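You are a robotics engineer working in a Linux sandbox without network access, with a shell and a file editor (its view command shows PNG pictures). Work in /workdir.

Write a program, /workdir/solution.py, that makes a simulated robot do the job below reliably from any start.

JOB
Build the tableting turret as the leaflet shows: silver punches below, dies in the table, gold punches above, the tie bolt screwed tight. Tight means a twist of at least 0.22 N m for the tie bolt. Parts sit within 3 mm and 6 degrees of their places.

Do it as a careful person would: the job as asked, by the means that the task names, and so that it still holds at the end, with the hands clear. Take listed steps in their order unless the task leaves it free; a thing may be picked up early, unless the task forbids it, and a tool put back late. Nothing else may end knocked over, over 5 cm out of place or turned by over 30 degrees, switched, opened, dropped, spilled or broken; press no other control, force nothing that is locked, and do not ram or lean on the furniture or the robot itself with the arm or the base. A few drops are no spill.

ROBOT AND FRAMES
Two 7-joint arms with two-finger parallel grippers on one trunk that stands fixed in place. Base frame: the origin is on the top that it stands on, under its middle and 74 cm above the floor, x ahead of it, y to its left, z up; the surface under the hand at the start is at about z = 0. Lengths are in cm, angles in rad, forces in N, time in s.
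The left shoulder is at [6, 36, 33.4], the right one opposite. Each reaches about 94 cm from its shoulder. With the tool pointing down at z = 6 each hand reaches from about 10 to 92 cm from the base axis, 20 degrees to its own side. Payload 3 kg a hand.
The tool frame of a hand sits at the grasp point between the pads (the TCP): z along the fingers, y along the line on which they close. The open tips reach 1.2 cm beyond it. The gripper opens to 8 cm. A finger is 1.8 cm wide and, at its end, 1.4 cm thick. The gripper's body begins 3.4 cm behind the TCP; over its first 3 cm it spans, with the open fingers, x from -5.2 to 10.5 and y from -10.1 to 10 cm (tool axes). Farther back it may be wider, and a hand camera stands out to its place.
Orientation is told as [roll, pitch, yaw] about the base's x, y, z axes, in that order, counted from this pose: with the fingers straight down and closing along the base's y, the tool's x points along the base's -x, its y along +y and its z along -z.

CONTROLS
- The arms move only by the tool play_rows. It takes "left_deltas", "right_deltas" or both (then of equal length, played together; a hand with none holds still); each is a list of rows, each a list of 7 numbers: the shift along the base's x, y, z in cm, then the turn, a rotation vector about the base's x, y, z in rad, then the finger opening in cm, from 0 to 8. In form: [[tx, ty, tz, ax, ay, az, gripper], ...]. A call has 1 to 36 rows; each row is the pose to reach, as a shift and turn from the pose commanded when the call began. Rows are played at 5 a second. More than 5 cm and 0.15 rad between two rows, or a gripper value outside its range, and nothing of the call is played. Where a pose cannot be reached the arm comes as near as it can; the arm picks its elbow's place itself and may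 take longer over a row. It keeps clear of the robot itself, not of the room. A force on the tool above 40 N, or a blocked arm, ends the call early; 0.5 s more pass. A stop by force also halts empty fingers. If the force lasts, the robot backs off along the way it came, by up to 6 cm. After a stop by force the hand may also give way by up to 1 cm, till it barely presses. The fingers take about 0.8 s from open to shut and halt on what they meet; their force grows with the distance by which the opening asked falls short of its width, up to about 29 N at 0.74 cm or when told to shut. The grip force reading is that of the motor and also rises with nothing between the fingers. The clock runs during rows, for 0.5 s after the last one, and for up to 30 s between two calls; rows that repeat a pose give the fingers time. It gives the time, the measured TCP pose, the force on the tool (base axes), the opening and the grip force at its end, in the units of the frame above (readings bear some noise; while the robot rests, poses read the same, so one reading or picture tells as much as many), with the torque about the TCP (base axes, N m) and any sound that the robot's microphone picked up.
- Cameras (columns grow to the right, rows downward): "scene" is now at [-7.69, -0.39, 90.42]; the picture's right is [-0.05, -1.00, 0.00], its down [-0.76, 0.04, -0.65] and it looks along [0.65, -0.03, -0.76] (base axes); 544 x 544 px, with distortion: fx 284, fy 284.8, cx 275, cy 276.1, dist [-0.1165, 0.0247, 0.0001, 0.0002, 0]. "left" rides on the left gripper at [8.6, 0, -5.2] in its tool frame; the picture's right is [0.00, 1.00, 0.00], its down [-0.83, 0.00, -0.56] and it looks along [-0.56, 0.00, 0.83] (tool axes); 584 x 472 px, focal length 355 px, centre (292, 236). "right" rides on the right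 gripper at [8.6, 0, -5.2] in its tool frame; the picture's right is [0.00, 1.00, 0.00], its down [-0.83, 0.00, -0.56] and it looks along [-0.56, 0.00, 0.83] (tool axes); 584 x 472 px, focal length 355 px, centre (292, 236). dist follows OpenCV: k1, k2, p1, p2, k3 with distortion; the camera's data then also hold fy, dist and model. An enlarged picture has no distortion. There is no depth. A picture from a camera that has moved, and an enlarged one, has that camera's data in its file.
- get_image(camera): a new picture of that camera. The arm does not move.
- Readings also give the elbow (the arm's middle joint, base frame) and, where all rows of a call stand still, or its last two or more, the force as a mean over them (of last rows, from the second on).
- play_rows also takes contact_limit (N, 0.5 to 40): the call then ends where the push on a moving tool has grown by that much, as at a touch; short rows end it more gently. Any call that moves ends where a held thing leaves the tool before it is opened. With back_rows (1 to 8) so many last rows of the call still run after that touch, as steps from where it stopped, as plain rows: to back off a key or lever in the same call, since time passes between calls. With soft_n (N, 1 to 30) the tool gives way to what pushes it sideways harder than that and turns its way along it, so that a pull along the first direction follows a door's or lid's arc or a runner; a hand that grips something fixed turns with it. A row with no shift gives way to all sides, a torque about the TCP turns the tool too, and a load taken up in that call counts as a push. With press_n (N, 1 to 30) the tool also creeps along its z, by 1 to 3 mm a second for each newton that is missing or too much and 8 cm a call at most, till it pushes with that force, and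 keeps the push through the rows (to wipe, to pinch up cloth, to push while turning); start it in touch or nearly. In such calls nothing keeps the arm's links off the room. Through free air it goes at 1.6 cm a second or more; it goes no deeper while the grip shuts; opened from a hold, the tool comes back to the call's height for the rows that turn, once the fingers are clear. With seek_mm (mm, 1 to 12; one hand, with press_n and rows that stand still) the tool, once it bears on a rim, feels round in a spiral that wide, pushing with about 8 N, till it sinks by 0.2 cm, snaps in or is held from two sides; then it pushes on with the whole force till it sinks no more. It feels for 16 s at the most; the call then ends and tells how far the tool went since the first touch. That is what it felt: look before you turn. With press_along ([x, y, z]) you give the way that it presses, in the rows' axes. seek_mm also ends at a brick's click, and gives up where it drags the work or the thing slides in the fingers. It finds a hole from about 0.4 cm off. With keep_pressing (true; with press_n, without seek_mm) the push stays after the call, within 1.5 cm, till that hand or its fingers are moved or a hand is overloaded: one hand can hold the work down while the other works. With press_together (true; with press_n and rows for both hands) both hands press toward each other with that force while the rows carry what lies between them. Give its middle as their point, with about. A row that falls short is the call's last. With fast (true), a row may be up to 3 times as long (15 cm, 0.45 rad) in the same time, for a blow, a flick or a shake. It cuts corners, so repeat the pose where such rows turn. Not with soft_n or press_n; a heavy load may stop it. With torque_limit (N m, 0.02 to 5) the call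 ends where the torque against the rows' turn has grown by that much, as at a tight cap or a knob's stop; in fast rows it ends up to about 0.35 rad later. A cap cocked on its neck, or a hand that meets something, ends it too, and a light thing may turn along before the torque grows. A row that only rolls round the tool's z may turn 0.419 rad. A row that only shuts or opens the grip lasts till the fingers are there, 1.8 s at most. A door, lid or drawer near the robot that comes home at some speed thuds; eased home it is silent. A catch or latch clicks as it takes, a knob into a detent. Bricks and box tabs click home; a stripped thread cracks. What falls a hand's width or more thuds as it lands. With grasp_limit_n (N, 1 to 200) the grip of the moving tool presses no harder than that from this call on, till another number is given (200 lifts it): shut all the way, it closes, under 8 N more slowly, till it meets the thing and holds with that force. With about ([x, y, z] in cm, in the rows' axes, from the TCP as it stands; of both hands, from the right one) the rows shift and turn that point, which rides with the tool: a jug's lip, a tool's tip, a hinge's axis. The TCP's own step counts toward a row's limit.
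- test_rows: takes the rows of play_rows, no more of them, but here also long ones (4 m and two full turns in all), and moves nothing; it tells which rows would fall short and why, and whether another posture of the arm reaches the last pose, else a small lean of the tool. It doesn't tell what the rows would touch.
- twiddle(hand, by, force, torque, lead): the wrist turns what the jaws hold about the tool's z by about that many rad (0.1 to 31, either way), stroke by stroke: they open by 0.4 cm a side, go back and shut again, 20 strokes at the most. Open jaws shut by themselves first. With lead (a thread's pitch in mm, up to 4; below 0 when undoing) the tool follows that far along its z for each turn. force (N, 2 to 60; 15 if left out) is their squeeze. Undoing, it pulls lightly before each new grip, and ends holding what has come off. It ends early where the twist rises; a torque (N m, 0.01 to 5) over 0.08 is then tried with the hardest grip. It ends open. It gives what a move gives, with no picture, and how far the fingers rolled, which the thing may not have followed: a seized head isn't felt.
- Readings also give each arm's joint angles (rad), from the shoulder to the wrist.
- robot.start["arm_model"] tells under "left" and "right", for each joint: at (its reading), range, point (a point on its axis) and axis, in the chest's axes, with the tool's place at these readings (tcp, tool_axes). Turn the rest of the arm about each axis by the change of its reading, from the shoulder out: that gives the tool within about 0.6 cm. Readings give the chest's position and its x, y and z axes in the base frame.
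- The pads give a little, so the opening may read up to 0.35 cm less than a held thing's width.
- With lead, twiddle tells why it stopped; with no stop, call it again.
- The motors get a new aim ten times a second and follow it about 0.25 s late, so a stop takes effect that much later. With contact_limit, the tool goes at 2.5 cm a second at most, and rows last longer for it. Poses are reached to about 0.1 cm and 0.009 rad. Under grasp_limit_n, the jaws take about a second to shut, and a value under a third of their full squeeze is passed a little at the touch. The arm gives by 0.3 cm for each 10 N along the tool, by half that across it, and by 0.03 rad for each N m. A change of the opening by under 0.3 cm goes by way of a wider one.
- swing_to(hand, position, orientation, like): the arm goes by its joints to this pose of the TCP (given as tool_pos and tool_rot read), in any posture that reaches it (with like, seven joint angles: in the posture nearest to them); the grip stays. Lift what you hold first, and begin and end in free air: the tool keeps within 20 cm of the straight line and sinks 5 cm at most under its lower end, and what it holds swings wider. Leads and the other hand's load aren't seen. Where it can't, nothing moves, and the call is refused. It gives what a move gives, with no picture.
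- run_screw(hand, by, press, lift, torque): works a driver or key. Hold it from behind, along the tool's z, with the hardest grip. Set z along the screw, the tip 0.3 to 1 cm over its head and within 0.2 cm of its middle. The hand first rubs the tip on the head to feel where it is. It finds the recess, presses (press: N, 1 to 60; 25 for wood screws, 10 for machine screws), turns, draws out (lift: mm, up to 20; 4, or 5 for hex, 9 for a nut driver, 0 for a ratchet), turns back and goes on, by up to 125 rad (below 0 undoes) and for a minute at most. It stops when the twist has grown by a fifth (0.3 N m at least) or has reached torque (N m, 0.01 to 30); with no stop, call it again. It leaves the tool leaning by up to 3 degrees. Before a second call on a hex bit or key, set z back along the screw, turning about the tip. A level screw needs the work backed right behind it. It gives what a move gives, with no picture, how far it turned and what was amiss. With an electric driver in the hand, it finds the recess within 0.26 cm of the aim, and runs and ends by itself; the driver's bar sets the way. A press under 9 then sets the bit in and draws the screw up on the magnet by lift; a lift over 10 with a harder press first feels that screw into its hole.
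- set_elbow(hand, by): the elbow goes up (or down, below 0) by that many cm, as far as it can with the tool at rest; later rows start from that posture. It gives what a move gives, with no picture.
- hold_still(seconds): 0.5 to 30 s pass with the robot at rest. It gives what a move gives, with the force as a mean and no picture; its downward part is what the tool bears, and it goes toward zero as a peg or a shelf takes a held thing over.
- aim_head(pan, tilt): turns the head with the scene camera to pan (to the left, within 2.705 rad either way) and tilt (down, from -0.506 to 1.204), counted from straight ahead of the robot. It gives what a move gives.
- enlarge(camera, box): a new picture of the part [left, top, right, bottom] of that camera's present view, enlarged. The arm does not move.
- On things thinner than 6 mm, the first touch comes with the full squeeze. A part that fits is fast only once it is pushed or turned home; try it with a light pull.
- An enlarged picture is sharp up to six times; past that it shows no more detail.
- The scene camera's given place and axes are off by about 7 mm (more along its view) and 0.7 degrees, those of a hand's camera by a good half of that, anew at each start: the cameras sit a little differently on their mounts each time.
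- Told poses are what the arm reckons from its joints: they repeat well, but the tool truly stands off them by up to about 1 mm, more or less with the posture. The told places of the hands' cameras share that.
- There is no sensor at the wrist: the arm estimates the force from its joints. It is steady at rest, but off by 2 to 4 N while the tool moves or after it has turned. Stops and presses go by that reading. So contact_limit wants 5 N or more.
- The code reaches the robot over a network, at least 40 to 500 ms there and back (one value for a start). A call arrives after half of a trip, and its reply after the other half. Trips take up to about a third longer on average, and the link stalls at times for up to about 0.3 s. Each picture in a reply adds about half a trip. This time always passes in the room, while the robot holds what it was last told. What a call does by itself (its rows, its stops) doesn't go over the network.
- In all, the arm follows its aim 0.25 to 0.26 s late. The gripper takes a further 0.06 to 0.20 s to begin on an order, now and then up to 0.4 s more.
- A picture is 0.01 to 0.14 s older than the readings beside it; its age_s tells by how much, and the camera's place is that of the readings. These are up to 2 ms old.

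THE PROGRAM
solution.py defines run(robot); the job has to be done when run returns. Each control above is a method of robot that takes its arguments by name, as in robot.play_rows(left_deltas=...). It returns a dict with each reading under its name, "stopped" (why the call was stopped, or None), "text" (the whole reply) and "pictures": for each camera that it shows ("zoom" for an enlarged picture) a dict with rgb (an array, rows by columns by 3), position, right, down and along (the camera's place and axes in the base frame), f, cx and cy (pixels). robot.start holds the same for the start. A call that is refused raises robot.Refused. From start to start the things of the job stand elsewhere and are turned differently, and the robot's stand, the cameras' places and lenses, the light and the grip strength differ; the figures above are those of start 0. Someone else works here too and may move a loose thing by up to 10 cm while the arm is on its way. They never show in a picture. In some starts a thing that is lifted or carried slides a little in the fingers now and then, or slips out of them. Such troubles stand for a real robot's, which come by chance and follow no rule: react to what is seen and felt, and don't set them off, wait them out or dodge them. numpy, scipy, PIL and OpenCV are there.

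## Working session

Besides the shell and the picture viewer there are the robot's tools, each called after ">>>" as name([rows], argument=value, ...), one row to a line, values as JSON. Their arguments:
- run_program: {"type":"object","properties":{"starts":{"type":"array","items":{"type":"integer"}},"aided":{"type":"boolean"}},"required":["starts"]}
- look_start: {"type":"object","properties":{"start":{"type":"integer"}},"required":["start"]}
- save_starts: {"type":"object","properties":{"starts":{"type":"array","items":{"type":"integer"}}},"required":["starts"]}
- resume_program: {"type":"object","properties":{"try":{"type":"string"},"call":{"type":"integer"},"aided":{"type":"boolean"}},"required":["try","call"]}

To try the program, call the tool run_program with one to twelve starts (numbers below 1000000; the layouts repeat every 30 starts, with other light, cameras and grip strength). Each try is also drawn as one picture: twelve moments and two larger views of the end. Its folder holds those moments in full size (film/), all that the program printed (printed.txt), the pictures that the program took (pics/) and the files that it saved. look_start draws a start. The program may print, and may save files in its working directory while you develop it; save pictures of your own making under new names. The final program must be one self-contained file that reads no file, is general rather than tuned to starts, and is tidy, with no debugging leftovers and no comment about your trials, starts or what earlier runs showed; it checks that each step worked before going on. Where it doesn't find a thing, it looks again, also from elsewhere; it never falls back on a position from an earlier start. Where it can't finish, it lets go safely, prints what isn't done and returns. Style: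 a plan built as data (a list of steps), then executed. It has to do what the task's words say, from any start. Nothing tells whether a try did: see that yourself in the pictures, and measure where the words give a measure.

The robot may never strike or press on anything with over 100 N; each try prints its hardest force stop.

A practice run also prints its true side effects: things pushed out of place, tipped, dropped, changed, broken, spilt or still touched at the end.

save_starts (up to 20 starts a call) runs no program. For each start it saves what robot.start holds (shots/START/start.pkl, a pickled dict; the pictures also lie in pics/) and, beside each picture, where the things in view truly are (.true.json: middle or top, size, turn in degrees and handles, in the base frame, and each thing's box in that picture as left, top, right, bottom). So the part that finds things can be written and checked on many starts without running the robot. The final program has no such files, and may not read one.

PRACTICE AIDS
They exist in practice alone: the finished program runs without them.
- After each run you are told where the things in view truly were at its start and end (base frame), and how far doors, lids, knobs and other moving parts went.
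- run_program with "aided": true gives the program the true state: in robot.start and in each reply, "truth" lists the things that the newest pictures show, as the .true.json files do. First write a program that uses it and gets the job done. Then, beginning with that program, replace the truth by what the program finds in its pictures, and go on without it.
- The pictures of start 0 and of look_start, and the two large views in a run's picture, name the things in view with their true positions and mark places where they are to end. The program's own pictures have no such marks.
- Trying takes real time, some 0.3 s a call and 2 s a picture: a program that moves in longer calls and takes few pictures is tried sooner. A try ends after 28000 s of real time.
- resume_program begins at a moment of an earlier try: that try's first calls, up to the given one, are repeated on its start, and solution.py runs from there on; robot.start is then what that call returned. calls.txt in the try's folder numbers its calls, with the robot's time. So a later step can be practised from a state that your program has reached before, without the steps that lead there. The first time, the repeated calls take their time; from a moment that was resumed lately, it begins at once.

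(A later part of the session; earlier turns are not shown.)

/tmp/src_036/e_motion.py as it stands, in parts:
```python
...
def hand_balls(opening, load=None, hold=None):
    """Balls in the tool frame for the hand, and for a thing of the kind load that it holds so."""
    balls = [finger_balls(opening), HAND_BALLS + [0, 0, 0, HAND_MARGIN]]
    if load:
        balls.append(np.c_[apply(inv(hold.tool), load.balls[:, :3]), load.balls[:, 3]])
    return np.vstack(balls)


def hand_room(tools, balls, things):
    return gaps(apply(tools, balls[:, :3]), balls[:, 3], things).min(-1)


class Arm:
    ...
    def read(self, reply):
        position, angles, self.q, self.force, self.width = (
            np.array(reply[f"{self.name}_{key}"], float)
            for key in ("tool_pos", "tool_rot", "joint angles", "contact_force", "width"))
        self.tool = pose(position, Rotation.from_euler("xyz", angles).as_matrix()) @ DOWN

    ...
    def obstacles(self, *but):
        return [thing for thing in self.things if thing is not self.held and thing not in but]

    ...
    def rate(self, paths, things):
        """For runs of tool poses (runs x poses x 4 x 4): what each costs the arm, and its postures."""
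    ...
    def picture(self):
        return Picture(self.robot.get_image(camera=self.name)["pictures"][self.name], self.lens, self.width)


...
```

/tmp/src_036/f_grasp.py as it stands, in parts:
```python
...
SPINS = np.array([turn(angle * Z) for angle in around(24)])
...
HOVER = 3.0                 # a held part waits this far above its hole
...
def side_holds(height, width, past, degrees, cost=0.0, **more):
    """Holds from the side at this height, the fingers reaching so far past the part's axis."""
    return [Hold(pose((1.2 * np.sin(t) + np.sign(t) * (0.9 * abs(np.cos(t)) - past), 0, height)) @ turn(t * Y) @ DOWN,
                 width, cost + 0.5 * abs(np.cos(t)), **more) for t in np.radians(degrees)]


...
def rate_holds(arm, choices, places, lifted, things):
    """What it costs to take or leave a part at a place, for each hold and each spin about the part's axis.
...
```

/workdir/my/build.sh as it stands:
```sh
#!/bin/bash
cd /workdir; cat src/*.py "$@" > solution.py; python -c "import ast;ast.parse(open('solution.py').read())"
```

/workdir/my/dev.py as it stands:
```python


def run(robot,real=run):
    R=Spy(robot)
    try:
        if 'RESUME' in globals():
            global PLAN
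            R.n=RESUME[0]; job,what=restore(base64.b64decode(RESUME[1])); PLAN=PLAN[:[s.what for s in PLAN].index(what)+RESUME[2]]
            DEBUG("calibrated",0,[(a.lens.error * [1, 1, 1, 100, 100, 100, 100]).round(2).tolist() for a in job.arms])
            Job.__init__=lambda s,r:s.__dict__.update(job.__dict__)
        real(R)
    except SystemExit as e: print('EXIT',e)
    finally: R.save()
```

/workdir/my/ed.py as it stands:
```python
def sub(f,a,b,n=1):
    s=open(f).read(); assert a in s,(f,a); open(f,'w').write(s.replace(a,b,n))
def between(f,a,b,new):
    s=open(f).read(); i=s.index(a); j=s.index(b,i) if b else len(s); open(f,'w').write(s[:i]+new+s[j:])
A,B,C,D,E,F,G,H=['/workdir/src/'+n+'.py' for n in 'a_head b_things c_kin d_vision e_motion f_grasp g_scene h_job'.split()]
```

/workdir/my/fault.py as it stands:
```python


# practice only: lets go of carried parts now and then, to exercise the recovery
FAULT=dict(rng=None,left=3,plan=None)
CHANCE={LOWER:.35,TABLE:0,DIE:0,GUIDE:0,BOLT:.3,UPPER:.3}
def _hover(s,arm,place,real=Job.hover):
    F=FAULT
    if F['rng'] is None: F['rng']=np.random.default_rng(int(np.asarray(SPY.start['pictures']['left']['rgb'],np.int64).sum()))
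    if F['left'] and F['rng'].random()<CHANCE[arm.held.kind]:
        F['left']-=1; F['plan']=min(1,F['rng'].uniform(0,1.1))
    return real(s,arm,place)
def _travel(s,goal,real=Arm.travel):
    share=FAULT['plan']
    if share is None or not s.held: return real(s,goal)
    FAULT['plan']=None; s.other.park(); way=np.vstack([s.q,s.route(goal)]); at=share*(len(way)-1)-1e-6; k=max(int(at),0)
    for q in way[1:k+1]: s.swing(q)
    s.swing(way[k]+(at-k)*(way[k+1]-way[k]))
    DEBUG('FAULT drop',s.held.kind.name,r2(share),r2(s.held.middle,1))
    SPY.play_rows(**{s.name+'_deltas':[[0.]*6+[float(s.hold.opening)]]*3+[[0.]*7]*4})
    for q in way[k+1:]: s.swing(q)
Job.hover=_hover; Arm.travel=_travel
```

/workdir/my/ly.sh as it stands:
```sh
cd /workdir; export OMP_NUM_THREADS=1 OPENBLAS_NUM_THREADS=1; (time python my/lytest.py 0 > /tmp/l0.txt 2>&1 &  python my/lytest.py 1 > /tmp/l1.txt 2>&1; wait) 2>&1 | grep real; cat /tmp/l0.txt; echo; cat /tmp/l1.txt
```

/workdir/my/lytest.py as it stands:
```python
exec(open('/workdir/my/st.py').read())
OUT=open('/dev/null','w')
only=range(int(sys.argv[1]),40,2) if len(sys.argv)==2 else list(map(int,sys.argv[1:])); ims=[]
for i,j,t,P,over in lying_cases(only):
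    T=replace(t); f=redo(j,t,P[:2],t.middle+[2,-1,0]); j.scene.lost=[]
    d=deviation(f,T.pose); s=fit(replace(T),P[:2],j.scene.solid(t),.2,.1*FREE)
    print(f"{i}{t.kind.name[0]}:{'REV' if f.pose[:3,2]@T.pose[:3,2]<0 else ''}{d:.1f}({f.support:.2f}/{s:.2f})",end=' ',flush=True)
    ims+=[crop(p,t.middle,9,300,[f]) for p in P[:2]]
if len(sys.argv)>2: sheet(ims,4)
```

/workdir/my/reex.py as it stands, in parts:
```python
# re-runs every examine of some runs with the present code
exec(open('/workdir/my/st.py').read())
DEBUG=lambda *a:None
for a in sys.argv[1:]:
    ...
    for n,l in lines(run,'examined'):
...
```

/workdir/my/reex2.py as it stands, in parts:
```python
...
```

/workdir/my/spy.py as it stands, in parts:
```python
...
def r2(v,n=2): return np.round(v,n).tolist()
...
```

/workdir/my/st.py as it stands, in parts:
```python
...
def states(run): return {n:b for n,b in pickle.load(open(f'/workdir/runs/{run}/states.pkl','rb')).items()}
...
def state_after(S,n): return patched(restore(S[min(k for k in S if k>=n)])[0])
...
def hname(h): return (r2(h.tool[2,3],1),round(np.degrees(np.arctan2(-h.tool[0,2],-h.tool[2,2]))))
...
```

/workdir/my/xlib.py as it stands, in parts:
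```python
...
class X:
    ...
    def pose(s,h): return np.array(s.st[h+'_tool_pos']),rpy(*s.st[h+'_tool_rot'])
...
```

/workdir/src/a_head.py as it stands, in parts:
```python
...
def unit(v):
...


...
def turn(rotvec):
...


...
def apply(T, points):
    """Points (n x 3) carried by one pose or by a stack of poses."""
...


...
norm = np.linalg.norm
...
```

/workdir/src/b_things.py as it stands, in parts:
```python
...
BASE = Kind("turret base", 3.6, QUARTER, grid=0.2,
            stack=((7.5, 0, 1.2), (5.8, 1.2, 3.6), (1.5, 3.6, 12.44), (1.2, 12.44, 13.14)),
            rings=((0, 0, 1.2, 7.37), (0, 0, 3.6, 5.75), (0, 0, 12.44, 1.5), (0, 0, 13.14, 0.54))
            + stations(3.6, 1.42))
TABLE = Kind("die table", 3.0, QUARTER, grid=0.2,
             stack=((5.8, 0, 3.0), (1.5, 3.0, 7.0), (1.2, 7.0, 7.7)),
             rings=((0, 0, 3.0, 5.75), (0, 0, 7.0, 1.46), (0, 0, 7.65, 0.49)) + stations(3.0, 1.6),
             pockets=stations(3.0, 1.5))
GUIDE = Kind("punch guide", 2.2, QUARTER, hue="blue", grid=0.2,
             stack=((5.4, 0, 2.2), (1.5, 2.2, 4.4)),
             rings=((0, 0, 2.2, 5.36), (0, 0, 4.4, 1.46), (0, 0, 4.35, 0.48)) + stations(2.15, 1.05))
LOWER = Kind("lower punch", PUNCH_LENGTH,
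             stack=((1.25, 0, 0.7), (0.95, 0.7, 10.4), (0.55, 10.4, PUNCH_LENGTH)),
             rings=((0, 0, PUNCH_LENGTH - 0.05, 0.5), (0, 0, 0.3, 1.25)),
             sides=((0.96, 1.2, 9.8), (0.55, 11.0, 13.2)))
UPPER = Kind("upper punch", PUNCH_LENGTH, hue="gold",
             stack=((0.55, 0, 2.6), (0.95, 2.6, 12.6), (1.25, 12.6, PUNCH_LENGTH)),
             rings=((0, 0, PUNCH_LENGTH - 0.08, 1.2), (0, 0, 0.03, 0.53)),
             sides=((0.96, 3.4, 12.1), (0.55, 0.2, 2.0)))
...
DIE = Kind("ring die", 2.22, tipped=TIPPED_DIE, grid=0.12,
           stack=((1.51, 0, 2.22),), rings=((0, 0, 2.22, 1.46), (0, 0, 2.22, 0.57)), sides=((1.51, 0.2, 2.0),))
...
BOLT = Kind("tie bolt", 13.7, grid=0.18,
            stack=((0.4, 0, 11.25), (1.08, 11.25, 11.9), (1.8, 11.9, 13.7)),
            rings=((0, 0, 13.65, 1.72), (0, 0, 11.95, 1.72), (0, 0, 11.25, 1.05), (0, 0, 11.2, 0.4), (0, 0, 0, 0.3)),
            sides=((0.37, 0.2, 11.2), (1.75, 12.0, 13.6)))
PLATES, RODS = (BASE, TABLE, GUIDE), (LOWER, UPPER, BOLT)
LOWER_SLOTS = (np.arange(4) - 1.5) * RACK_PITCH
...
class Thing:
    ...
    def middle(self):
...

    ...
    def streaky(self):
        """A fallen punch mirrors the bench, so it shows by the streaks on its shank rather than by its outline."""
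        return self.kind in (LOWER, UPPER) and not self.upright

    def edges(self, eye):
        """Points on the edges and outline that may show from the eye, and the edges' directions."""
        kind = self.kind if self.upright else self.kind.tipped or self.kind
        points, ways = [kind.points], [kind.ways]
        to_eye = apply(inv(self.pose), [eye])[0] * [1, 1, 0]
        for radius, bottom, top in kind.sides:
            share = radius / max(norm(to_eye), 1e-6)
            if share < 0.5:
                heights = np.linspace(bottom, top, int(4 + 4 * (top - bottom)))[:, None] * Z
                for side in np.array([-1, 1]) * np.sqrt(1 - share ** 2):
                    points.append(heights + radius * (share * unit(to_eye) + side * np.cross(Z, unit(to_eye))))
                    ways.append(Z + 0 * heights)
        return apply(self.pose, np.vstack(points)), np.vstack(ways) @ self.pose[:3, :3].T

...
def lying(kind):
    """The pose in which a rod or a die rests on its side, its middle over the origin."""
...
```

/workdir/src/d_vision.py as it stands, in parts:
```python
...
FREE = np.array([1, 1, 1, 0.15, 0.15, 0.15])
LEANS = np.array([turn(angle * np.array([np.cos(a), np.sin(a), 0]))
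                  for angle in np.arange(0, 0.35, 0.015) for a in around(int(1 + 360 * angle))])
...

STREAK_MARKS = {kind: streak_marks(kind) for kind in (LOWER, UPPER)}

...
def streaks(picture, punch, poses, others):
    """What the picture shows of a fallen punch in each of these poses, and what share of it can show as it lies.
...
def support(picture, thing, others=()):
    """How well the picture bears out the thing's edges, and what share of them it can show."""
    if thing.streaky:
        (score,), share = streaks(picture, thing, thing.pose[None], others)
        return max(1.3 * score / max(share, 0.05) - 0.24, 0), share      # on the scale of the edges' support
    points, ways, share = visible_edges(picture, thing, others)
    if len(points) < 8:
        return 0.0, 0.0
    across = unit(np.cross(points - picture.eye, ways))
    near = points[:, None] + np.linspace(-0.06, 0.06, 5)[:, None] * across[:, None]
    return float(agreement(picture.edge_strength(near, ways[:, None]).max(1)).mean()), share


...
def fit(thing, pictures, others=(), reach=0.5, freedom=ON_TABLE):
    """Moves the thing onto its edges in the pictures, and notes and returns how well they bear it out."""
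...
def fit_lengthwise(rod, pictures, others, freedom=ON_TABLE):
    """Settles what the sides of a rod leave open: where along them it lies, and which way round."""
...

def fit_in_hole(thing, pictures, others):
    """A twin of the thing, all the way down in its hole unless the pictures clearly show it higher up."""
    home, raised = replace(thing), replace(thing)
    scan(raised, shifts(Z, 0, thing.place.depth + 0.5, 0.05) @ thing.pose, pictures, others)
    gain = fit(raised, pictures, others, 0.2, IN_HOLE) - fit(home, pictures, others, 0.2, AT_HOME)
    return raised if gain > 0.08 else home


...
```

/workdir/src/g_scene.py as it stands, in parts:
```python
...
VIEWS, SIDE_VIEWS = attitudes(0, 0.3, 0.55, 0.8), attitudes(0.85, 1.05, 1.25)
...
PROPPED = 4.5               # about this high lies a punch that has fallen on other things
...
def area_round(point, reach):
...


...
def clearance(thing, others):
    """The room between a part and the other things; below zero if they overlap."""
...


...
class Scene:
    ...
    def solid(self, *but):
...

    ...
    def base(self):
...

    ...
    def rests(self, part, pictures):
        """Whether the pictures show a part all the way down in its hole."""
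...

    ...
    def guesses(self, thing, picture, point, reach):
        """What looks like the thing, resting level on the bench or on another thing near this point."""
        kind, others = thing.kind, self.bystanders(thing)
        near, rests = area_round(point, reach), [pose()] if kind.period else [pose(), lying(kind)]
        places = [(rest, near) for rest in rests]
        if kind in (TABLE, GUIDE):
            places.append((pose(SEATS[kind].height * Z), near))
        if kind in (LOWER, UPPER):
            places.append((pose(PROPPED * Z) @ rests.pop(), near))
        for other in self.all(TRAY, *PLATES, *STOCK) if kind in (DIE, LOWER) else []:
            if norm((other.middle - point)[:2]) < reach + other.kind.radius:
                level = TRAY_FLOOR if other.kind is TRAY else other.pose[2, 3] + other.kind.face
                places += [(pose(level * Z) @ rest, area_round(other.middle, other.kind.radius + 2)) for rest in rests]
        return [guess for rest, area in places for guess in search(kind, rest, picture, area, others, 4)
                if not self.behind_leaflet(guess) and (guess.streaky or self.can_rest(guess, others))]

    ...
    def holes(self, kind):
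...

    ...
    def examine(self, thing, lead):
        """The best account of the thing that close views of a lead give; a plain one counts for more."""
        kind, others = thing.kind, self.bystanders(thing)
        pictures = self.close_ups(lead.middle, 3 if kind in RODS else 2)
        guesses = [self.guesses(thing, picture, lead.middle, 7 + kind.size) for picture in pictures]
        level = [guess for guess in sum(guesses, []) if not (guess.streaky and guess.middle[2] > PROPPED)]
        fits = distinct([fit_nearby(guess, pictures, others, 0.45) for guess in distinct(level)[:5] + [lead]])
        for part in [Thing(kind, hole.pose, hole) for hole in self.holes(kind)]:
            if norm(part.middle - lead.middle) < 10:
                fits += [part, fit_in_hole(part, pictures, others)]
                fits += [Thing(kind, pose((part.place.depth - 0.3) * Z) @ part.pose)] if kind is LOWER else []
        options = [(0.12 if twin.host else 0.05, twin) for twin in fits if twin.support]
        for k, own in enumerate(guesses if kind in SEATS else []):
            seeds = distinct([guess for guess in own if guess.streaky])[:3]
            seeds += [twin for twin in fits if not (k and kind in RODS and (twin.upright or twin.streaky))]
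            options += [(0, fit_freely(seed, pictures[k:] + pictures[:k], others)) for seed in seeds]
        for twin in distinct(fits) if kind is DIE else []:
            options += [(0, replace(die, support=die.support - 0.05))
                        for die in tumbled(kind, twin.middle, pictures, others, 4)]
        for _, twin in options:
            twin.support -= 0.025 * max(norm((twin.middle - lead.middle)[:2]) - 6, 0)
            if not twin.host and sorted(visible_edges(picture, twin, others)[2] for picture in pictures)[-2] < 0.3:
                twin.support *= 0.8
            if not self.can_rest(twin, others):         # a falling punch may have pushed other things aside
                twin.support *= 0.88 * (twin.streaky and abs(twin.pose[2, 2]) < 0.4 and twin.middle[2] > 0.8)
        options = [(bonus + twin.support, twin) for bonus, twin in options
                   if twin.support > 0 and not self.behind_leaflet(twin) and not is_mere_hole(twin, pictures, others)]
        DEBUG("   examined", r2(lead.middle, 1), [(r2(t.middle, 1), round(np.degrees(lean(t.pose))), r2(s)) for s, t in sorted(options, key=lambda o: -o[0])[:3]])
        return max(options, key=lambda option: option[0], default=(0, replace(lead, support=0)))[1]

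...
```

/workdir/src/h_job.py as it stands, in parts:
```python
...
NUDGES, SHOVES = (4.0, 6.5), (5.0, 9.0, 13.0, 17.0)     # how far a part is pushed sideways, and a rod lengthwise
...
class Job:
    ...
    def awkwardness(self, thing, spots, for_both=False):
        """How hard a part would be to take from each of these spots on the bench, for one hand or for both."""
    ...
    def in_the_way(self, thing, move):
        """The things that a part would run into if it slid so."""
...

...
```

View /workdir/my/m.png

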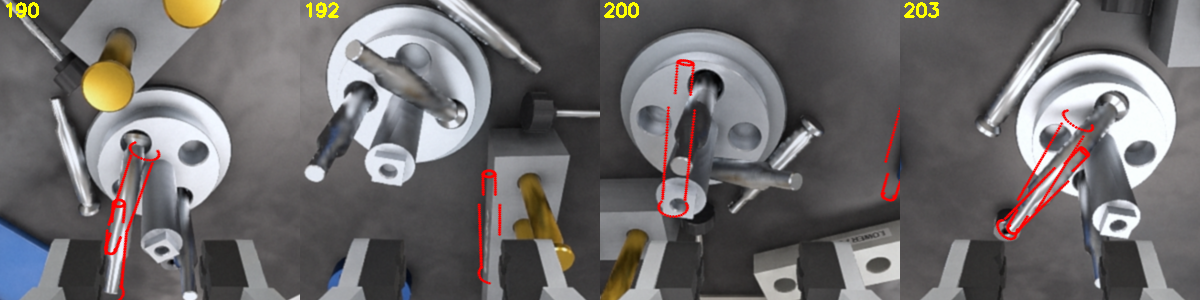

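```bash
cd /workdir; cat > /tmp/e.py <<'EOF'
exec(open('/workdir/my/ed.py').read())
sub(B,'''    def edges(self, eye):
''','''    def shows_streaks(self, eye):
        return self.streaky and abs(unit(eye - self.middle) @ self.pose[:3, 2]) < 0.8

    def edges(self, eye):
''')
sub(D,'''    if thing.streaky:
        (score,), share''','''    if thing.shows_streaks(picture.eye):
        (score,), share''')
sub(D,'''        if thing.streaky:
            scores += streaks(picture, thing, poses, others)[0]
            continue
''','''        if thing.shows_streaks(picture.eye):
            scores += len(STREAK_MARKS[thing.kind]) * streaks(picture, thing, poses, others)[0]
            continue
''')
sub(D,'''def fit_in_hole(''','''def fit_toppled(punch, pictures, others):
    """A twin of an upright punch that has tipped far over about its foot."""
    poses = punch.pose @ np.linalg.matrix_power(LEANS, 3)
    twin = Thing(punch.kind, poses[sum(streaks(picture, punch, poses, others)[0] for picture in pictures).argmax()])
    fit(twin, pictures, others, 0.6, FREE)
    fit_lengthwise(twin, pictures, others, FREE)
    return twin


def fit_in_hole(''')
between(G,'''        for part in [Thing(kind, hole.pose, hole) for hole in self.holes(kind)]:''','''        for k, own in enumerate(''','''        parts = [Thing(kind, hole.pose, hole) for hole in self.holes(kind)]
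        parts = [part for part in parts if norm(part.middle - lead.middle) < 10]
        stuck = [Thing(kind, pose((part.place.depth - 0.3) * Z) @ part.pose) for part in parts if kind is LOWER]
        fits += parts + stuck + [fit_in_hole(part, pictures, others) for part in parts]
        options = [(0.12 if twin.host else 0.05, twin) for twin in fits if twin.support]
        options += [(0, fit_toppled(part, pictures, others)) for part in stuck]
''')
sub(G,"[(0.12 if twin.host else 0.05, twin)","[(0.12 if twin.host else 0.1 if twin.streaky else 0.05, twin)")
EOF
python /tmp/e.py; export OMP_NUM_THREADS=1 OPENBLAS_NUM_THREADS=1; (python my/reex2.py 039_start92:80,136,293,353 039_start32:67,98 > /tmp/l0.txt 2>&1 & python my/reex2.py 039_start48:123 039_start59:82,192,198,203 > /tmp/l1.txt 2>&1; wait); cat /tmp/l0.txt /tmp/l1.txt; cat src/e_motion.py | sed -n 1,140p
```

```text
92 80 lower -> [71.0, -3.1, 10.1] 5 0.65 ('off', [0.82, 0.7, 0.08], 'tilt', 18) 17
92 136 lower -> [70.5, -3.4, 9.9] 13 0.84 ('off', [0.26, 0.44, -0.07], 'tilt', 18) 17
92 293 lower -> [70.6, -3.4, 9.8] 12 0.67 ('off', [0.42, 0.36, -0.15], 'tilt', 18) 14
92 353 lower -> [70.3, -3.8, 10.5] 15 0.76 ('off', [0.14, 0.11, 0.54], 'tilt', 17) 12
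32 67 lower -> [76.7, -3.3, 7.9] 0 0.83 ('off', [0.04, -0.09, -0.03], 'tilt', 0) 16
32 98 lower -> [73.8, -7.7, 7.9] 0 0.85 ('off', [0.11, -0.13, -0.03], 'tilt', 0) 10
48 123 lower -> [67.7, -2.8, 10.3] 0 0.92 ('off', [0.01, -0.12, -0.03], 'tilt', 0) 14
59 82 lower -> [69.3, -16.4, 1.1] 92 0.94 ('off', [0.04, -0.11, -0.04], 'tilt', 92) 17
59 192 lower -> [74.4, -11.9, 7.5] 44 0.85 ('off', [-0.21, 0.25, -0.22], 'tilt', 46) 14
59 198 lower -> [72.1, -16.3, 9.1] 34 0.53 ('off', [-2.48, -4.16, 1.41], 'tilt', 46) 13
59 203 lower -> [72.2, -8.5, 7.9] 0 0.4  15
# ---------------------------------------------------------------- moving

HAND_MARGIN, ARM_MARGIN, SWING_MARGIN, OTHER_ARM_MARGIN = 0.3, 0.6, 3.0, 4.5
SWIVELS = (0.0, 0.3, -0.35, 0.6, -0.7, 0.85, 1.1)
SIDESTEPS = np.array([pose((out * np.cos(a), out * np.sin(a), rise)) @ turn(spin * Z)
                      for out, rise, spin in ((1, 3, 0), (3, 2, 0), (3, 7, 0), (8, 4, 0), (5, 9, 0.4), (5, 9, -0.4))
                      for a in around(6)])
JOINT_WEIGHTS = np.array([3, 3, 2, 2, 1, 1, 0.5])


def gaps(centres, radii, things):
    """The room round each ball, to the bench and to these things, as far as it matters."""
    radii = np.broadcast_to(radii, centres.shape[:-1])
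    room = np.minimum(centres[..., 2] - radii, SWING_MARGIN)
    for thing in things:
        near = norm(centres - thing.middle, axis=-1) - radii < thing.kind.size + SWING_MARGIN
        if near.any():
            room[near] = np.minimum(room[near], thing.distance(centres[near]) - radii[near])
    return room


def hand_balls(opening, load=None, hold=None):
    """Balls in the tool frame for the hand, and for a thing of the kind load that it holds so."""
    balls = [finger_balls(opening), HAND_BALLS + [0, 0, 0, HAND_MARGIN]]
    if load:
        balls.append(np.c_[apply(inv(hold.tool), load.balls[:, :3]), load.balls[:, 3]])
    return np.vstack(balls)


def hand_room(tools, balls, things):
    return gaps(apply(tools, balls[:, :3]), balls[:, 3], things).min(-1)


class Arm:
    """One arm with its hand and camera."""

    def __init__(self, name, robot, things):
        self.name, self.robot, self.things = name, robot, things
        self.kinematics = Kinematics(robot.start["arm_model"][name], robot.start["chest position"])
        self.side = self.kinematics.side
        self.other = None
        self.held, self.hold = None, None       # the thing in the hand, and the hold that was chosen for it
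        self.grip = None                        # the tool's very pose in that thing's frame
        self.shunned = []                       # postures that the arm refused, or in which it met something
        self.read(robot.start)
        self.aim, self.opening = self.tool, 8.0
        self.lens = Lens(robot.start["pictures"][name], self.tool)
        self.parking = self.kinematics.solve([pose((40, 52 * self.side, 45)) @ DOWN])[0][0]

    def read(self, reply):
        position, angles, self.q, self.force, self.width = (
            np.array(reply[f"{self.name}_{key}"], float)
            for key in ("tool_pos", "tool_rot", "joint angles", "contact_force", "width"))
        self.tool = pose(position, Rotation.from_euler("xyz", angles).as_matrix()) @ DOWN

    def call(self, control, **arguments):
        try:
            reply = getattr(self.robot, control)(**arguments)
        except self.robot.Refused as refusal:
            self.shunned += [arguments["like"]] if "like" in arguments else []
            raise Trouble(f"the {self.name} arm refused: {refusal}") from None
        self.read(reply)
        self.other.read(reply)
        if self.held:
            thing, before = self.held, self.held.middle
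            thing.pose = self.tool @ inv(self.grip)
            if self.width < min(self.hold.width - 0.5, 0.7 * self.hold.width):
                self.held, thing.pose = None, pose((0.6 * before + 0.4 * thing.middle) * [1, 1, 0])
                raise Trouble(f"the {thing.kind.name} slipped out of the {self.name} hand", thing)
        return reply

    @property
    def parked(self):
        return norm((self.tool - self.kinematics.tool(self.parking[None])[0])[:3, 3]) < 1

    @property
    def waiting(self):
        """The posture in which this arm stands while the other one moves."""
        return self.q if self.held else self.parking

    # -- where there is room

    def obstacles(self, *but):
        return [thing for thing in self.things if thing is not self.held and thing not in but]

    def balls(self):
        return hand_balls(max(self.opening, self.width), self.held and self.held.kind, self.hold)

    def arm_room(self, q, things, other_q):
        """The room round the links in these postures: to the things, the other arm and the arm itself."""
        hand = apply(self.kinematics.tool(q), [(0, 0, 0), (0, 7, -7), (0, -7, -7), (7, 0, -7), (-3, 0, -13)])
        centres = np.concatenate([self.kinematics.balls(q), hand], axis=1)
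        radii = np.r_[ARM_BALLS[:, 4], np.full(hand.shape[1], 5.0)]
        room = gaps(centres[:, OUTER:len(ARM_BALLS)], ARM_BALLS[OUTER:, 4] + ARM_MARGIN, things).min(1)
        other = np.r_[self.other.kinematics.balls(other_q[None])[0, 1::2],
                      apply(self.other.kinematics.tool(other_q[None])[0], [(0, 6, -5), (0, -6, -5)])]
        apart = norm(centres[:, OUTER:, None] - other, axis=-1).min(2) - radii[OUTER:] - 6 - OTHER_ARM_MARGIN
        folded = norm(hand[:, :, None] - centres[:, None, :OUTER + 1], axis=-1).min(2) - 13.5
        return np.minimum(room, np.minimum(apart.min(1), folded.min(1)))

    def hides(self, point, ways):
        """Whether the arm or its hand stands in each of these directions from a point."""
        centres = np.r_[apply(self.tool, HAND_BALLS[:, :3]), self.kinematics.balls(self.q[None])[0]] - point
        radii = np.r_[HAND_BALLS[:, 3], ARM_BALLS[:, 4]] + 1
        return (norm(centres, axis=1) ** 2 - (ways @ centres.T).clip(0) ** 2 < radii ** 2).any(1)

    def aversion(self, q):
        """A cost for postures like those that went wrong; what went wrong twice is ruled out."""
        cost = 4 * np.exp(-(norm(q[..., None, :] - np.reshape(self.shunned, (-1, 7)), axis=-1) / 0.4) ** 2).sum(-1)
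        return np.where(cost < 5, cost, np.inf)

    def rate(self, paths, things):
        """For runs of tool poses (runs x poses x 4 x 4): what each costs the arm, and its postures."""
        count, length = paths.shape[:2]
        costs, postures = np.full(count, np.inf), np.zeros((count, length, 7))
        wrists = paths[..., :3, 3] - 21 * paths[..., :3, 2] - self.kinematics.shoulder
        for swivel in SWIVELS:
            runs = np.flatnonzero((costs > abs(swivel)) & (norm(wrists, axis=-1).max(1) < 81))
            if not len(runs):
                break
            q = np.zeros((len(runs), 0, 7))
            for k in range(length):
                step, ok = self.kinematics.solve(paths[runs, k], swivel, q[:, -1] if k else None)
                if k:
                    ok &= np.abs(step - q[:, -1]).max(1, initial=0) < 0.9
                runs, q = runs[ok], np.concatenate([q, step[:, None]], axis=1)[ok]
            room = self.arm_room(q.reshape(-1, 7), things, self.other.waiting).reshape(-1, length).min(1)
            cost = abs(swivel) + (self.kinematics.strain(q) + self.aversion(q)).max(1) + tightness(room, 3)
            cost[room <= 0] = np.inf
            better = cost < costs[runs]
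            costs[runs[better]], postures[runs[better]] = cost[better], q[better]
        return costs, postures

    def rate_poses(self, tools):
        """What it costs to bring the empty hand to each of these poses, and the postures."""
        free = hand_room(tools, hand_balls(8), self.things) > 1.5
        costs, postures = np.full(len(tools), np.inf), np.zeros((len(tools), 1, 7))
        costs[free], postures[free] = self.rate(tools[free, None], self.things)
        return costs + self.effort(postures[:, 0]), postures[:, 0]
```

```bash
cd /workdir; cat > /tmp/t.py <<'EOF'
exec(open('/workdir/my/st.py').read())
DEBUG=lambda *a:None
for run,n in (('039_start55',522),('039_start92',922)):
    S=states(run); j=state_after(S,n); t=[x for x in j.things if x.streaky][0]; self=j; thing=t
    print(run,r2(t.middle),r2(t.pose[:3,2]),'base',r2(j.base.middle),[(x.kind.name,r2(clearance(t,[x]))) for x in j.scene.solid(t) if clearance(t,[x])<4])
    axis, ways = unit(thing.pose[:3, 2] * [1, 1, 0]), SPINS[:, :3, 0]
    ends = apply(thing.pose, [1.5 * Z, (thing.kind.height - 1) * Z])
    pushes = [(end, way, length, 1) for end, way in zip(ends, (axis, -axis)) for length in SHOVES]
    moves = np.array([share * length * way for _, way, length, share in pushes] + [0 * X])
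    print('  awk',r2(self.awkwardness(thing, thing.middle * [1, 1, 0] + moves),1),[[o.kind.name[:7] for o in j.in_the_way(t,m)] for m in moves[:-1]])
    balls, others = hand_balls(0), self.arms[0].obstacles(thing)
    tools = np.array([pose((0.15 - hand_room(view, balls, [])) * Z) @ view for view in VIEWS]); tools = tools[tools[:, 2, 3] < 1.8]
    for start, way, length in list(self.pushes(thing))[:14]:
        stops = [(0, HOVER + 1), *((on, 0) for on in np.linspace(0, length, int(2 + length / 3))),(length - 0.3, HOVER + 1)]
        paths = np.stack([pose(start + on * way + up * Z) @ turn(np.arctan2(way[1], way[0]) * Z) @ tools for on, up in stops], axis=1)
        a=len(paths);paths = paths[hand_room(paths[:, 1], balls, others + [thing]) > 0.1];b=len(paths)
        paths = paths[hand_room(paths, balls, others).min(1) > 0]
        print('  ',r2(start[:2],1),r2(way[:2]),length,a,b,len(paths),[np.isfinite(arm.rate(paths, others)[0]).sum() for arm in self.arms])
EOF
export OMP_NUM_THREADS=1 OPENBLAS_NUM_THREADS=1; python /tmp/t.py; grep -n "HAND_BALLS =" -B12 -A14 src/c_kin.py
```

```text
039_start55 [79.83, 5.5, 1.07] [1.0, -0.07, -0.03] base [74.43, -2.89, 6.57] [('lower punch', 2.77), ('turret base', 0.28)]
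  awk [4.7, 0.3, -0.8, 1.1, inf, inf, 1.6, inf, 8.6] [['turret '], ['turret '], ['turret '], ['turret '], [], [], ['upper p'], ['upper p', 'upper p']]
   [74.0, 3.2] [0.26, 0.97] 6.5 96 0 0 [np.int64(0), np.int64(0)]
   [74.1, 3.7] [0.26, 0.97] 6.5 96 0 0 [np.int64(0), np.int64(0)]
   [84.9, 3.0] [0.26, 0.97] 6.5 96 28 28 [np.int64(0), np.int64(0)]
   [85.0, 3.5] [0.26, 0.97] 6.5 96 8 8 [np.int64(0), np.int64(0)]
   [85.5, 2.9] [0.0, 1.0] 6.5 96 31 31 [np.int64(0), np.int64(0)]
   [85.5, 3.4] [0.0, 1.0] 6.5 96 10 10 [np.int64(0), np.int64(0)]
   [74.7, 3.3] [0.0, 1.0] 6.5 96 0 0 [np.int64(0), np.int64(0)]
   [74.7, 3.8] [0.0, 1.0] 6.5 96 0 0 [np.int64(0), np.int64(0)]
   [73.2, 3.2] [0.5, 0.87] 6.5 96 0 0 [np.int64(0), np.int64(0)]
   [73.4, 3.7] [0.5, 0.87] 6.5 96 0 0 [np.int64(0), np.int64(0)]
   [84.3, 3.1] [0.5, 0.87] 6.5 96 9 9 [np.int64(0), np.int64(0)]
   [84.6, 3.5] [0.5, 0.87] 6.5 96 0 0 [np.int64(0), np.int64(0)]
   [86.1, 2.9] [-0.26, 0.97] 6.5 96 43 39 [np.int64(0), np.int64(0)]
   [85.9, 3.4] [-0.26, 0.97] 6.5 96 8 8 [np.int64(0), np.int64(0)]
039_start92 [66.26, -9.62, 1.54] [0.25, -0.97, -0.03] base [73.18, -3.53, 6.57] [('lower punch block', -0.15), ('lower punch', 2.37), ('upper punch block', 0.06), ('turret base', -0.05)]
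  awk [inf, 0.1, -3.5, -3.6, inf, inf, inf, inf, inf] [[], [], [], ['tray'], ['lower p', 'upper p', 'turret '], ['lower p', 'upper p', 'turret '], ['upper p', 'turret '], ['upper p', 'turret ']]
   [64.2, -1.6] [0.25, -0.97] 13.0 96 0 0 [np.int64(0), np.int64(0)]
   [64.3, -2.1] [0.25, -0.97] 13.0 96 0 0 [np.int64(0), np.int64(0)]
   [64.2, -1.6] [0.25, -0.97] 9.0 96 0 0 [np.int64(0), np.int64(0)]
   [64.3, -2.1] [0.25, -0.97] 9.0 96 0 0 [np.int64(0), np.int64(0)]
4-ARM_BALLS = np.array([
5-    (0, 0, -7, 0, 6), (0, 0, -3, -7, 6), (0, 0, 0, -14, 5.7),
6-    (1, 0, 7, 0, 6), (1, 0, 3, 7, 6), (1, 0, 0, 13, 5.8), (1, 0, 0, 17.5, 5.7),
7-    (2, 0, 0, 22, 5.7), (2, 3.5, 2.5, 27, 6.2), (2, 8.25, 6, 31.6, 5.5), (2, 8.25, 2, 31.6, 5.7),
8-    (3, 8.25, -6, 31.6, 5.5), (3, 8.25, -2, 31.6, 5.7), (3, 3.5, -2.5, 36.5, 6.2), (3, 0, 0, 42, 5.7),
9-    (4, 0, 0, 46.5, 5.7), (4, 0, 2.5, 51, 5.2), (4, 0, 6.5, 56, 4), (4, 0, 8, 61, 4),
10-    (4, 0, 8.5, 66, 4.4), (4, 0, 8, 70, 5), (4, 0, 4, 70, 5),
11-    (5, 0, 0, 70, 5), (5, -4.5, 0, 69, 5.5), (5, -8.8, 0, 66.2, 4.8), (5, -8.8, 0, 71, 4.8)])
12-STRETCHED, FOLDED = 0.56, 2.94      # within these angles the elbow neither flips nor shuts
13-OUTER = 8                   # the balls from this one on stand clear of the arm's own pedestal
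14-
15-# Balls (x, y, z, radius) in the tool frame: the gripper's body, the box on its back, its camera, the flange.
16:HAND_BALLS = np.array(
17-    [(x, y, -4.4, 1.0) for x in (-1.0, 1.0) for y in np.linspace(-9.2, 9.2, 15)]
18-    + [(0, y, z, 2.25) for z in (-6.7, -9.4) for y in np.linspace(-8.1, 8.1, 9)] + [(0, 0, -8.2, 3.0)]
19-    + [(-4.3, y, z, 1.15) for y in (-0.8, 0.8) for z in (-5.8, -7.9)]
20-    + [(4.3, 0, -8.8, 1.0), (6.3, 0, -7.9, 1.0), (9.05, 0, -6.6, 2.0)]
21-    + [(0, 0, -13, 4.7), (0, 0, -17, 4.7), (0, -3.6, -12.6, 3.8), (0, 3.6, -12.6, 3.8)]
22-    + [(x, y, -13, 2.0) for x in (-1.0, 1.0) for y in (-6.8, 6.8)])
23-
24-
25-def finger_balls(opening):
26-    """Balls that fill both fingers at this opening."""
27-    one = ([(x, y, z, 0.35) for x in (-0.55, 0.55) for y in (0.35, 1.05) for z in (0.85, 0.1, -0.65)]
28-           + [(x, y, z, 0.6) for x in (-0.45, 0.45) for y, z in ((1.4, -1.6), (2.0, -2.7))])
29-    return np.array([(x, side * (y + opening / 2), z, r) for x, y, z, r in one for side in (-1, 1)])
30-
```

```bash
cd /workdir; cat > /tmp/t.py <<'EOF'
exec(open('/workdir/my/st.py').read())
DEBUG=lambda *a:None
AC=(45,60,75,90,105,120,135,-45,-60,-75,-90,-105,-120,-135)
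ENDS={LOWER:side_holds(12.5,1.1,.5,AC)+side_holds(.35,2.5,.5,AC),UPPER:side_holds(.8,1.1,.5,AC)+side_holds(13,2.5,.5,AC)}
for run,n in (('039_start55',522),('039_start92',922)):
    S=states(run); j=state_after(S,n); t=[x for x in j.things if x.streaky][0]
    ch=ENDS[t.kind]
    for arm in j.arms:
        for things in (arm.obstacles(t),[]):
            c,_=rate_holds(arm,ch,[t.pose]*len(ch),t.pose,things)
            print(run,arm.name,len(things),[(hname(h),r2(x.min())) for h,x in zip(ch,c) if np.isfinite(x).any()][:6])
    print([(x.kind.name[:9],r2(x.middle[:2],0)) for x in j.things if not x.host and x.kind.stack])
EOF
export OMP_NUM_THREADS=1 OPENBLAS_NUM_THREADS=1; python /tmp/t.py; cat my/mc2.py | head -50
```

```text
039_start55 left 23 []
039_start55 left 0 [((12.5, 120), 0.56), ((12.5, 135), 0.56), ((12.5, -120), 0.56), ((0.4, 75), 0.92), ((0.4, 90), 0.26), ((0.4, 105), 0.23)]
039_start55 right 23 []
039_start55 right 0 [((0.4, 105), 0.28), ((0.4, 120), 0.29), ((0.4, 135), 0.35), ((0.4, -105), 0.28), ((0.4, -120), 0.29)]
[('head pole', [0.0, 0.0]), ('arm pedes', [6.0, 36.0]), ('arm pedes', [6.0, -36.0]), ('lower pun', [80.0, 6.0]), ('turret ba', [74.0, -3.0]), ('die table', [75.0, -19.0]), ('punch gui', [55.0, 38.0]), ('ring die', [47.0, -28.0]), ('ring die', [88.0, -28.0]), ('ring die', [94.0, -33.0]), ('ring die', [53.0, -46.0]), ('tie bolt', [74.0, 27.0])]
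039_start92 left 23 []
039_start92 left 0 [((0.8, 60), 1.24), ((0.8, 75), 0.64), ((0.8, 90), 0.68), ((0.8, 105), 0.64), ((0.8, 120), 0.27), ((0.8, 135), 0.28)]
039_start92 right 23 []
039_start92 right 0 [((0.8, 60), 0.21), ((0.8, 75), 0.18), ((0.8, 90), 0.15), ((0.8, 105), 0.16), ((0.8, 120), 0.19), ((0.8, 135), 0.21)]
[('head pole', [0.0, 0.0]), ('arm pedes', [6.0, 36.0]), ('arm pedes', [6.0, -36.0]), ('upper pun', [66.0, -10.0]), ('turret ba', [73.0, -4.0])]
s=open('/workdir/my/mc.py').read();exec(s[:s.index('rng=')])
i=0
for f in sys.argv[1:]:
  for b in pickle.load(open(f'/tmp/mc{f}.pkl','rb')):
    j,PART=restore(b)
    try: j.advance(PART.kind);r='NONE'
    except Got as g: r=str(g)
    print(i,PART.kind.name,r,end='; ');i+=1
```

```bash
cd /workdir; cat > /tmp/e.py <<'EOF'
exec(open('/workdir/my/ed.py').read())
sub(B,"PLATES, RODS = (BASE, TABLE, GUIDE), (LOWER, UPPER, BOLT)","PLATES, PUNCHES, RODS = (BASE, TABLE, GUIDE), (LOWER, UPPER), (LOWER, UPPER, BOLT)")
sub(B,"return self.kind in (LOWER, UPPER) and not self.upright","return self.kind in PUNCHES and not self.upright")
sub(D,"for kind in (LOWER, UPPER)}","for kind in PUNCHES}")
sub(G,'''        if kind in (LOWER, UPPER):
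            places.append((pose(PROPPED * Z) @ rests.pop(), near))''','''        if kind in PUNCHES:
            places.append((pose(PROPPED * Z) @ lying(kind), near))''')
sub(G,'''                places += [(pose(level * Z) @ rest, area_round(other.middle, other.kind.radius + 2)) for rest in rests]
''','''                places += [(pose(level * Z) @ rest, area_round(other.middle, other.kind.radius + 2))
                           for rest in (rests if kind is DIE else [pose()])]
''')
EOF
python /tmp/e.py; bash my/ly.sh; echo; export OMP_NUM_THREADS=1 OPENBLAS_NUM_THREADS=1; (python my/reex.py 030_start64 030_start69 030_start71 030_start84 035_start77 > /tmp/l0.txt 2>&1 & python my/reex.py 031_start50 031_start62 029_start34 029_start44 035_start70 035_start76 > /tmp/l1.txt 2>&1; wait); cut -c1-130 /tmp/l0.txt /tmp/l1.txt
```

```text
real	3m23.123s
0l:0.4(0.83/0.83) 2l:0.3(0.81/0.80) 4l:0.4(0.79/0.79) 6u:0.1(0.86/0.91) 8u:0.3(0.83/0.87) 10l:0.4(1.06/1.05) 12l:0.2(0.96/1.01) 14l:0.6(0.88/0.92) 16l:0.3(0.81/0.83) 18l:0.6(1.07/1.04) 20l:REV13.1(0.94/0.50) 22u:0.3(0.83/0.88) 24u:0.4(0.79/0.80) 26l:0.3(0.84/0.83) 28l:0.2(0.81/0.84) 30l:0.2(0.84/0.85) 32l:0.3(1.05/1.05) 34l:0.9(1.10/1.10) 
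1u:0.3(0.71/0.69) 3l:0.3(0.88/0.86) 5l:0.2(0.86/0.93) 7l:0.3(0.71/0.77) 9l:0.3(0.97/1.00) 11l:0.5(0.94/0.93) 13u:0.3(0.73/0.73) 15l:0.3(0.81/0.80) 17u:0.1(0.87/0.88) 19l:0.1(0.73/0.84) 21l:0.2(0.90/0.92) 23l:20.2(0.63/0.65) 25l:0.2(1.17/1.18) 27l:0.3(0.74/0.76) 29l:0.3(0.80/0.81) 31l:0.1(1.04/1.04) 33l:0.1(0.90/0.89) 35l:0.4(0.78/0.82) 
64 75 turret base [72.0, -4.0, 7.0] -> [72.8, -9.1, 6.6] 0 0.98 ('off', [0.01, -0.11, -0.03], 'tilt', 0, 'yaw', np.float64(-0.2))
64 304 tie bolt [77.0, 18.0, 1.0] -> [75.3, 17.7, 1.2] 83 0.81 ('off', [-0.02, -0.06, -0.0], 'tilt', 83)
69 182 ring die [55.0, -35.0, 1.0] -> [54.8, -35.4, 1.1] 0 0.96 ('off', [-0.04, 0.04, 0.01], 'tilt', 0)
69 193 ring die [55.0, -35.0, 1.0] -> [64.3, -35.0, 1.0] 2 0.88 ('off', [-0.08, 0.05, -0.09], 'tilt', 0)
69 199 ring die [64.0, -35.0, 1.0] -> [64.3, -35.0, 1.1] 0 1.0 ('off', [-0.1, -0.02, -0.0], 'tilt', 0)
71 265 ring die [77.0, -16.0, 1.0] -> [76.9, -15.9, 1.1] 0 0.97 ('off', [-0.19, -0.0, 0.01], 'tilt', 0)
71 348 ring die [77.0, -16.0, 1.0] -> [77.1, -16.0, 1.1] 0 0.93 ('off', [-0.19, 0.07, 0.01], 'tilt', 0)
71 430 ring die [77.0, -16.0, 1.0] -> [77.0, -15.9, 1.1] 0 0.98 ('off', [-0.14, 0.06, 0.01], 'tilt', 0)
71 511 ring die [77.0, -16.0, 1.0] -> [77.0, -15.9, 1.1] 0 0.99 ('off', [-0.14, -0.03, 0.01], 'tilt', 0)
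71 593 ring die [77.0, -16.0, 1.0] -> [77.0, -16.0, 1.1] 0 0.97 ('off', [-0.17, 0.0, 0.01], 'tilt', 0)
84 98 lower punch [36.0, 21.0, 7.0] -> [29.8, 19.2, 0.9] 92 0.99 ('off', [-0.02, 0.07, -0.15], 'tilt', 92)
84 104 lower punch [30.0, 19.0, 1.0] -> [29.7, 19.2, 1.0] 92 1.04 ('off', [-0.05, 0.11, -0.09], 'tilt', 92)
84 280 punch guide [24.0, -18.0, 2.0] -> [23.6, -17.5, 2.2] 0 0.97 ('off', [0.06, -0.08, 0.0], 'tilt', 0, 'yaw', np.float64(0.4))
77 245 tie bolt [51.0, -46.0, 1.0] -> [51.0, -45.5, 1.2] 83 0.7 ('off', [-0.08, 0.09, -0.0], 'tilt', 83)
77 255 tie bolt [72.0, -37.0, 1.0] -> [71.5, -36.0, 1.5] 83 0.44 
50 157 die table [56.0, -40.0, 4.0] -> [50.1, -45.7, 3.9] 0 0.9 ('off', [-0.04, 0.05, -0.05], 'tilt', 0, 'yaw', np.float64(-0.1))
50 208 ring die [69.0, -33.0, 1.0] -> [78.0, -30.2, 1.9] 92 0.67 ('off', [-0.01, 0.14, -0.02], 'tilt', 90)
50 214 ring die [78.0, -30.0, 2.0] -> [78.0, -30.2, 1.9] 91 0.71 ('off', [-0.03, 0.13, 0.01], 'tilt', 90)
50 218 ring die [60.0, -15.0, 4.0] -> [60.0, -9.0, 3.9] 64 0.4 
50 224 ring die [72.0, -11.0, 17.0] -> [60.1, -9.1, 4.5] 90 0.32 
62 47 turret base [78.0, -1.0, 7.0] -> [74.0, 5.3, 6.6] 0 0.92 ('off', [0.08, -0.02, -0.03], 'tilt', 0, 'yaw', np.float64(0.1))
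62 230 punch guide [85.0, 21.0, 2.0] -> [87.7, 18.3, 2.2] 0 0.98 ('off', [0.07, -0.04, 0.0], 'tilt', 0, 'yaw', np.float64(-0.2))
34 120 die table [90.0, -5.0, 4.0] -> [89.8, -5.4, 3.8] 0 0.98 ('off', [-0.13, -0.06, -0.05], 'tilt', 0, 'yaw', np.float64(0.3))
34 137 die table [90.0, -5.0, 4.0] -> [89.8, -5.3, 3.8] 0 0.98 ('off', [-0.13, -0.04, -0.05], 'tilt', 0, 'yaw', np.float64(0.4))
34 154 die table [90.0, -5.0, 4.0] -> [89.8, -5.3, 3.8] 0 0.97 ('off', [-0.11, -0.03, -0.05], 'tilt', 0, 'yaw', np.float64(0.3))
34 171 die table [90.0, -5.0, 4.0] -> [89.8, -5.4, 3.9] 0 0.97 ('off', [-0.09, -0.09, -0.05], 'tilt', 0, 'yaw', np.float64(0.3))
34 187 die table [90.0, -5.0, 4.0] -> [89.8, -5.3, 3.8] 0 0.97 ('off', [-0.14, -0.04, -0.05], 'tilt', 0, 'yaw', np.float64(0.4))
44 143 ring die [47.0, 25.0, 1.0] -> [47.2, 25.1, 1.1] 0 1.0 ('off', [-0.06, 0.08, 0.01], 'tilt', 0)
44 160 ring die [47.0, 25.0, 1.0] -> [50.5, 33.3, 1.1] 0 0.92 ('off', [-0.04, 0.15, 0.01], 'tilt', 0)
44 166 ring die [50.0, 33.0, 1.0] -> [50.5, 33.3, 1.1] 0 0.98 ('off', [-0.03, 0.14, -0.0], 'tilt', 0)
76 163 ring die [61.0, -42.0, 1.0] -> [63.1, -49.4, 1.1] 1 0.94 ('off', [-0.08, -0.08, -0.01], 'tilt', 0)
```

```bash
cd /workdir; grep -B14 "did not go in" runs/039_start70/debug.txt | cut -c1-170; sed -i 's/^CHANCE=.*/CHANCE={LOWER:.25,TABLE:.15,DIE:.1,GUIDE:.2,BOLT:.4,UPPER:.25}/; s/left=3/left=2/' my/fault.py; my/build.sh my/spy.py my/fault.py my/dev.py
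```

```text
[186 468s cpu262]    rest ring die 0.97 moved [-0.0, 0.0, 0.0] ('off', [-0.07, 0.07, 0.03], 'tilt', 0)
[186 468s cpu262] STEP fit ring die 4 of 4 
[186 468s cpu264] take ring die [27.3, 28.2, 1.5] right cost 2.76 w 3.0 tilt 15
[189 477s cpu265]    seen 0.93 moved [0.12, 0.22, 0.0] ('off', [0.06, 0.22, 0.01], 'tilt', 0)
[192 484s cpu265]    shut 2.92 err [0.03, 0.01, 0.01] F [-0.2, -1.3, 0.0]
[193 485s cpu265]    put [20.9, -7.1, 13.2] cost 1.69
[195 489s cpu265]    host 0.9 0.97 moved [0.07, -0.02, -0.0] ('off', [0.0, 0.05, -0.01], 'tilt', 0, 'yaw', np.float64(-0.0))
[195 489s cpu265]    held ('off', [0.17, -0.05, -0.01], 'tilt', 0) grip 0.21 0.88 0.01 w 2.92
[197 495s cpu265]    lowered; left 0.94 err [0.08, 0.06] F [0.6, -0.2, 0.6]
[198 504s cpu265]     # play_rows ['the right tool went since the first touch: [0.03, -0.52, -0.17]', 'stopped in row 3 (right hand): it sank and bears again, or is held 
[199 506s cpu265]    lowered; left 0.7 err [0.02, 0.18] F [0.4, 3.6, 1.5]
[200 524s cpu265]     # play_rows ['the right tool went since the first touch: [-0.41, -0.01, -0.19]']
[202 526s cpu265]    lowered; left 0.51 err [0.0, 0.08] F [0.8, 1.1, 4.4]
[202 526s cpu265]  
[202 526s cpu265] TROUBLE the ring die did not go in 
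```

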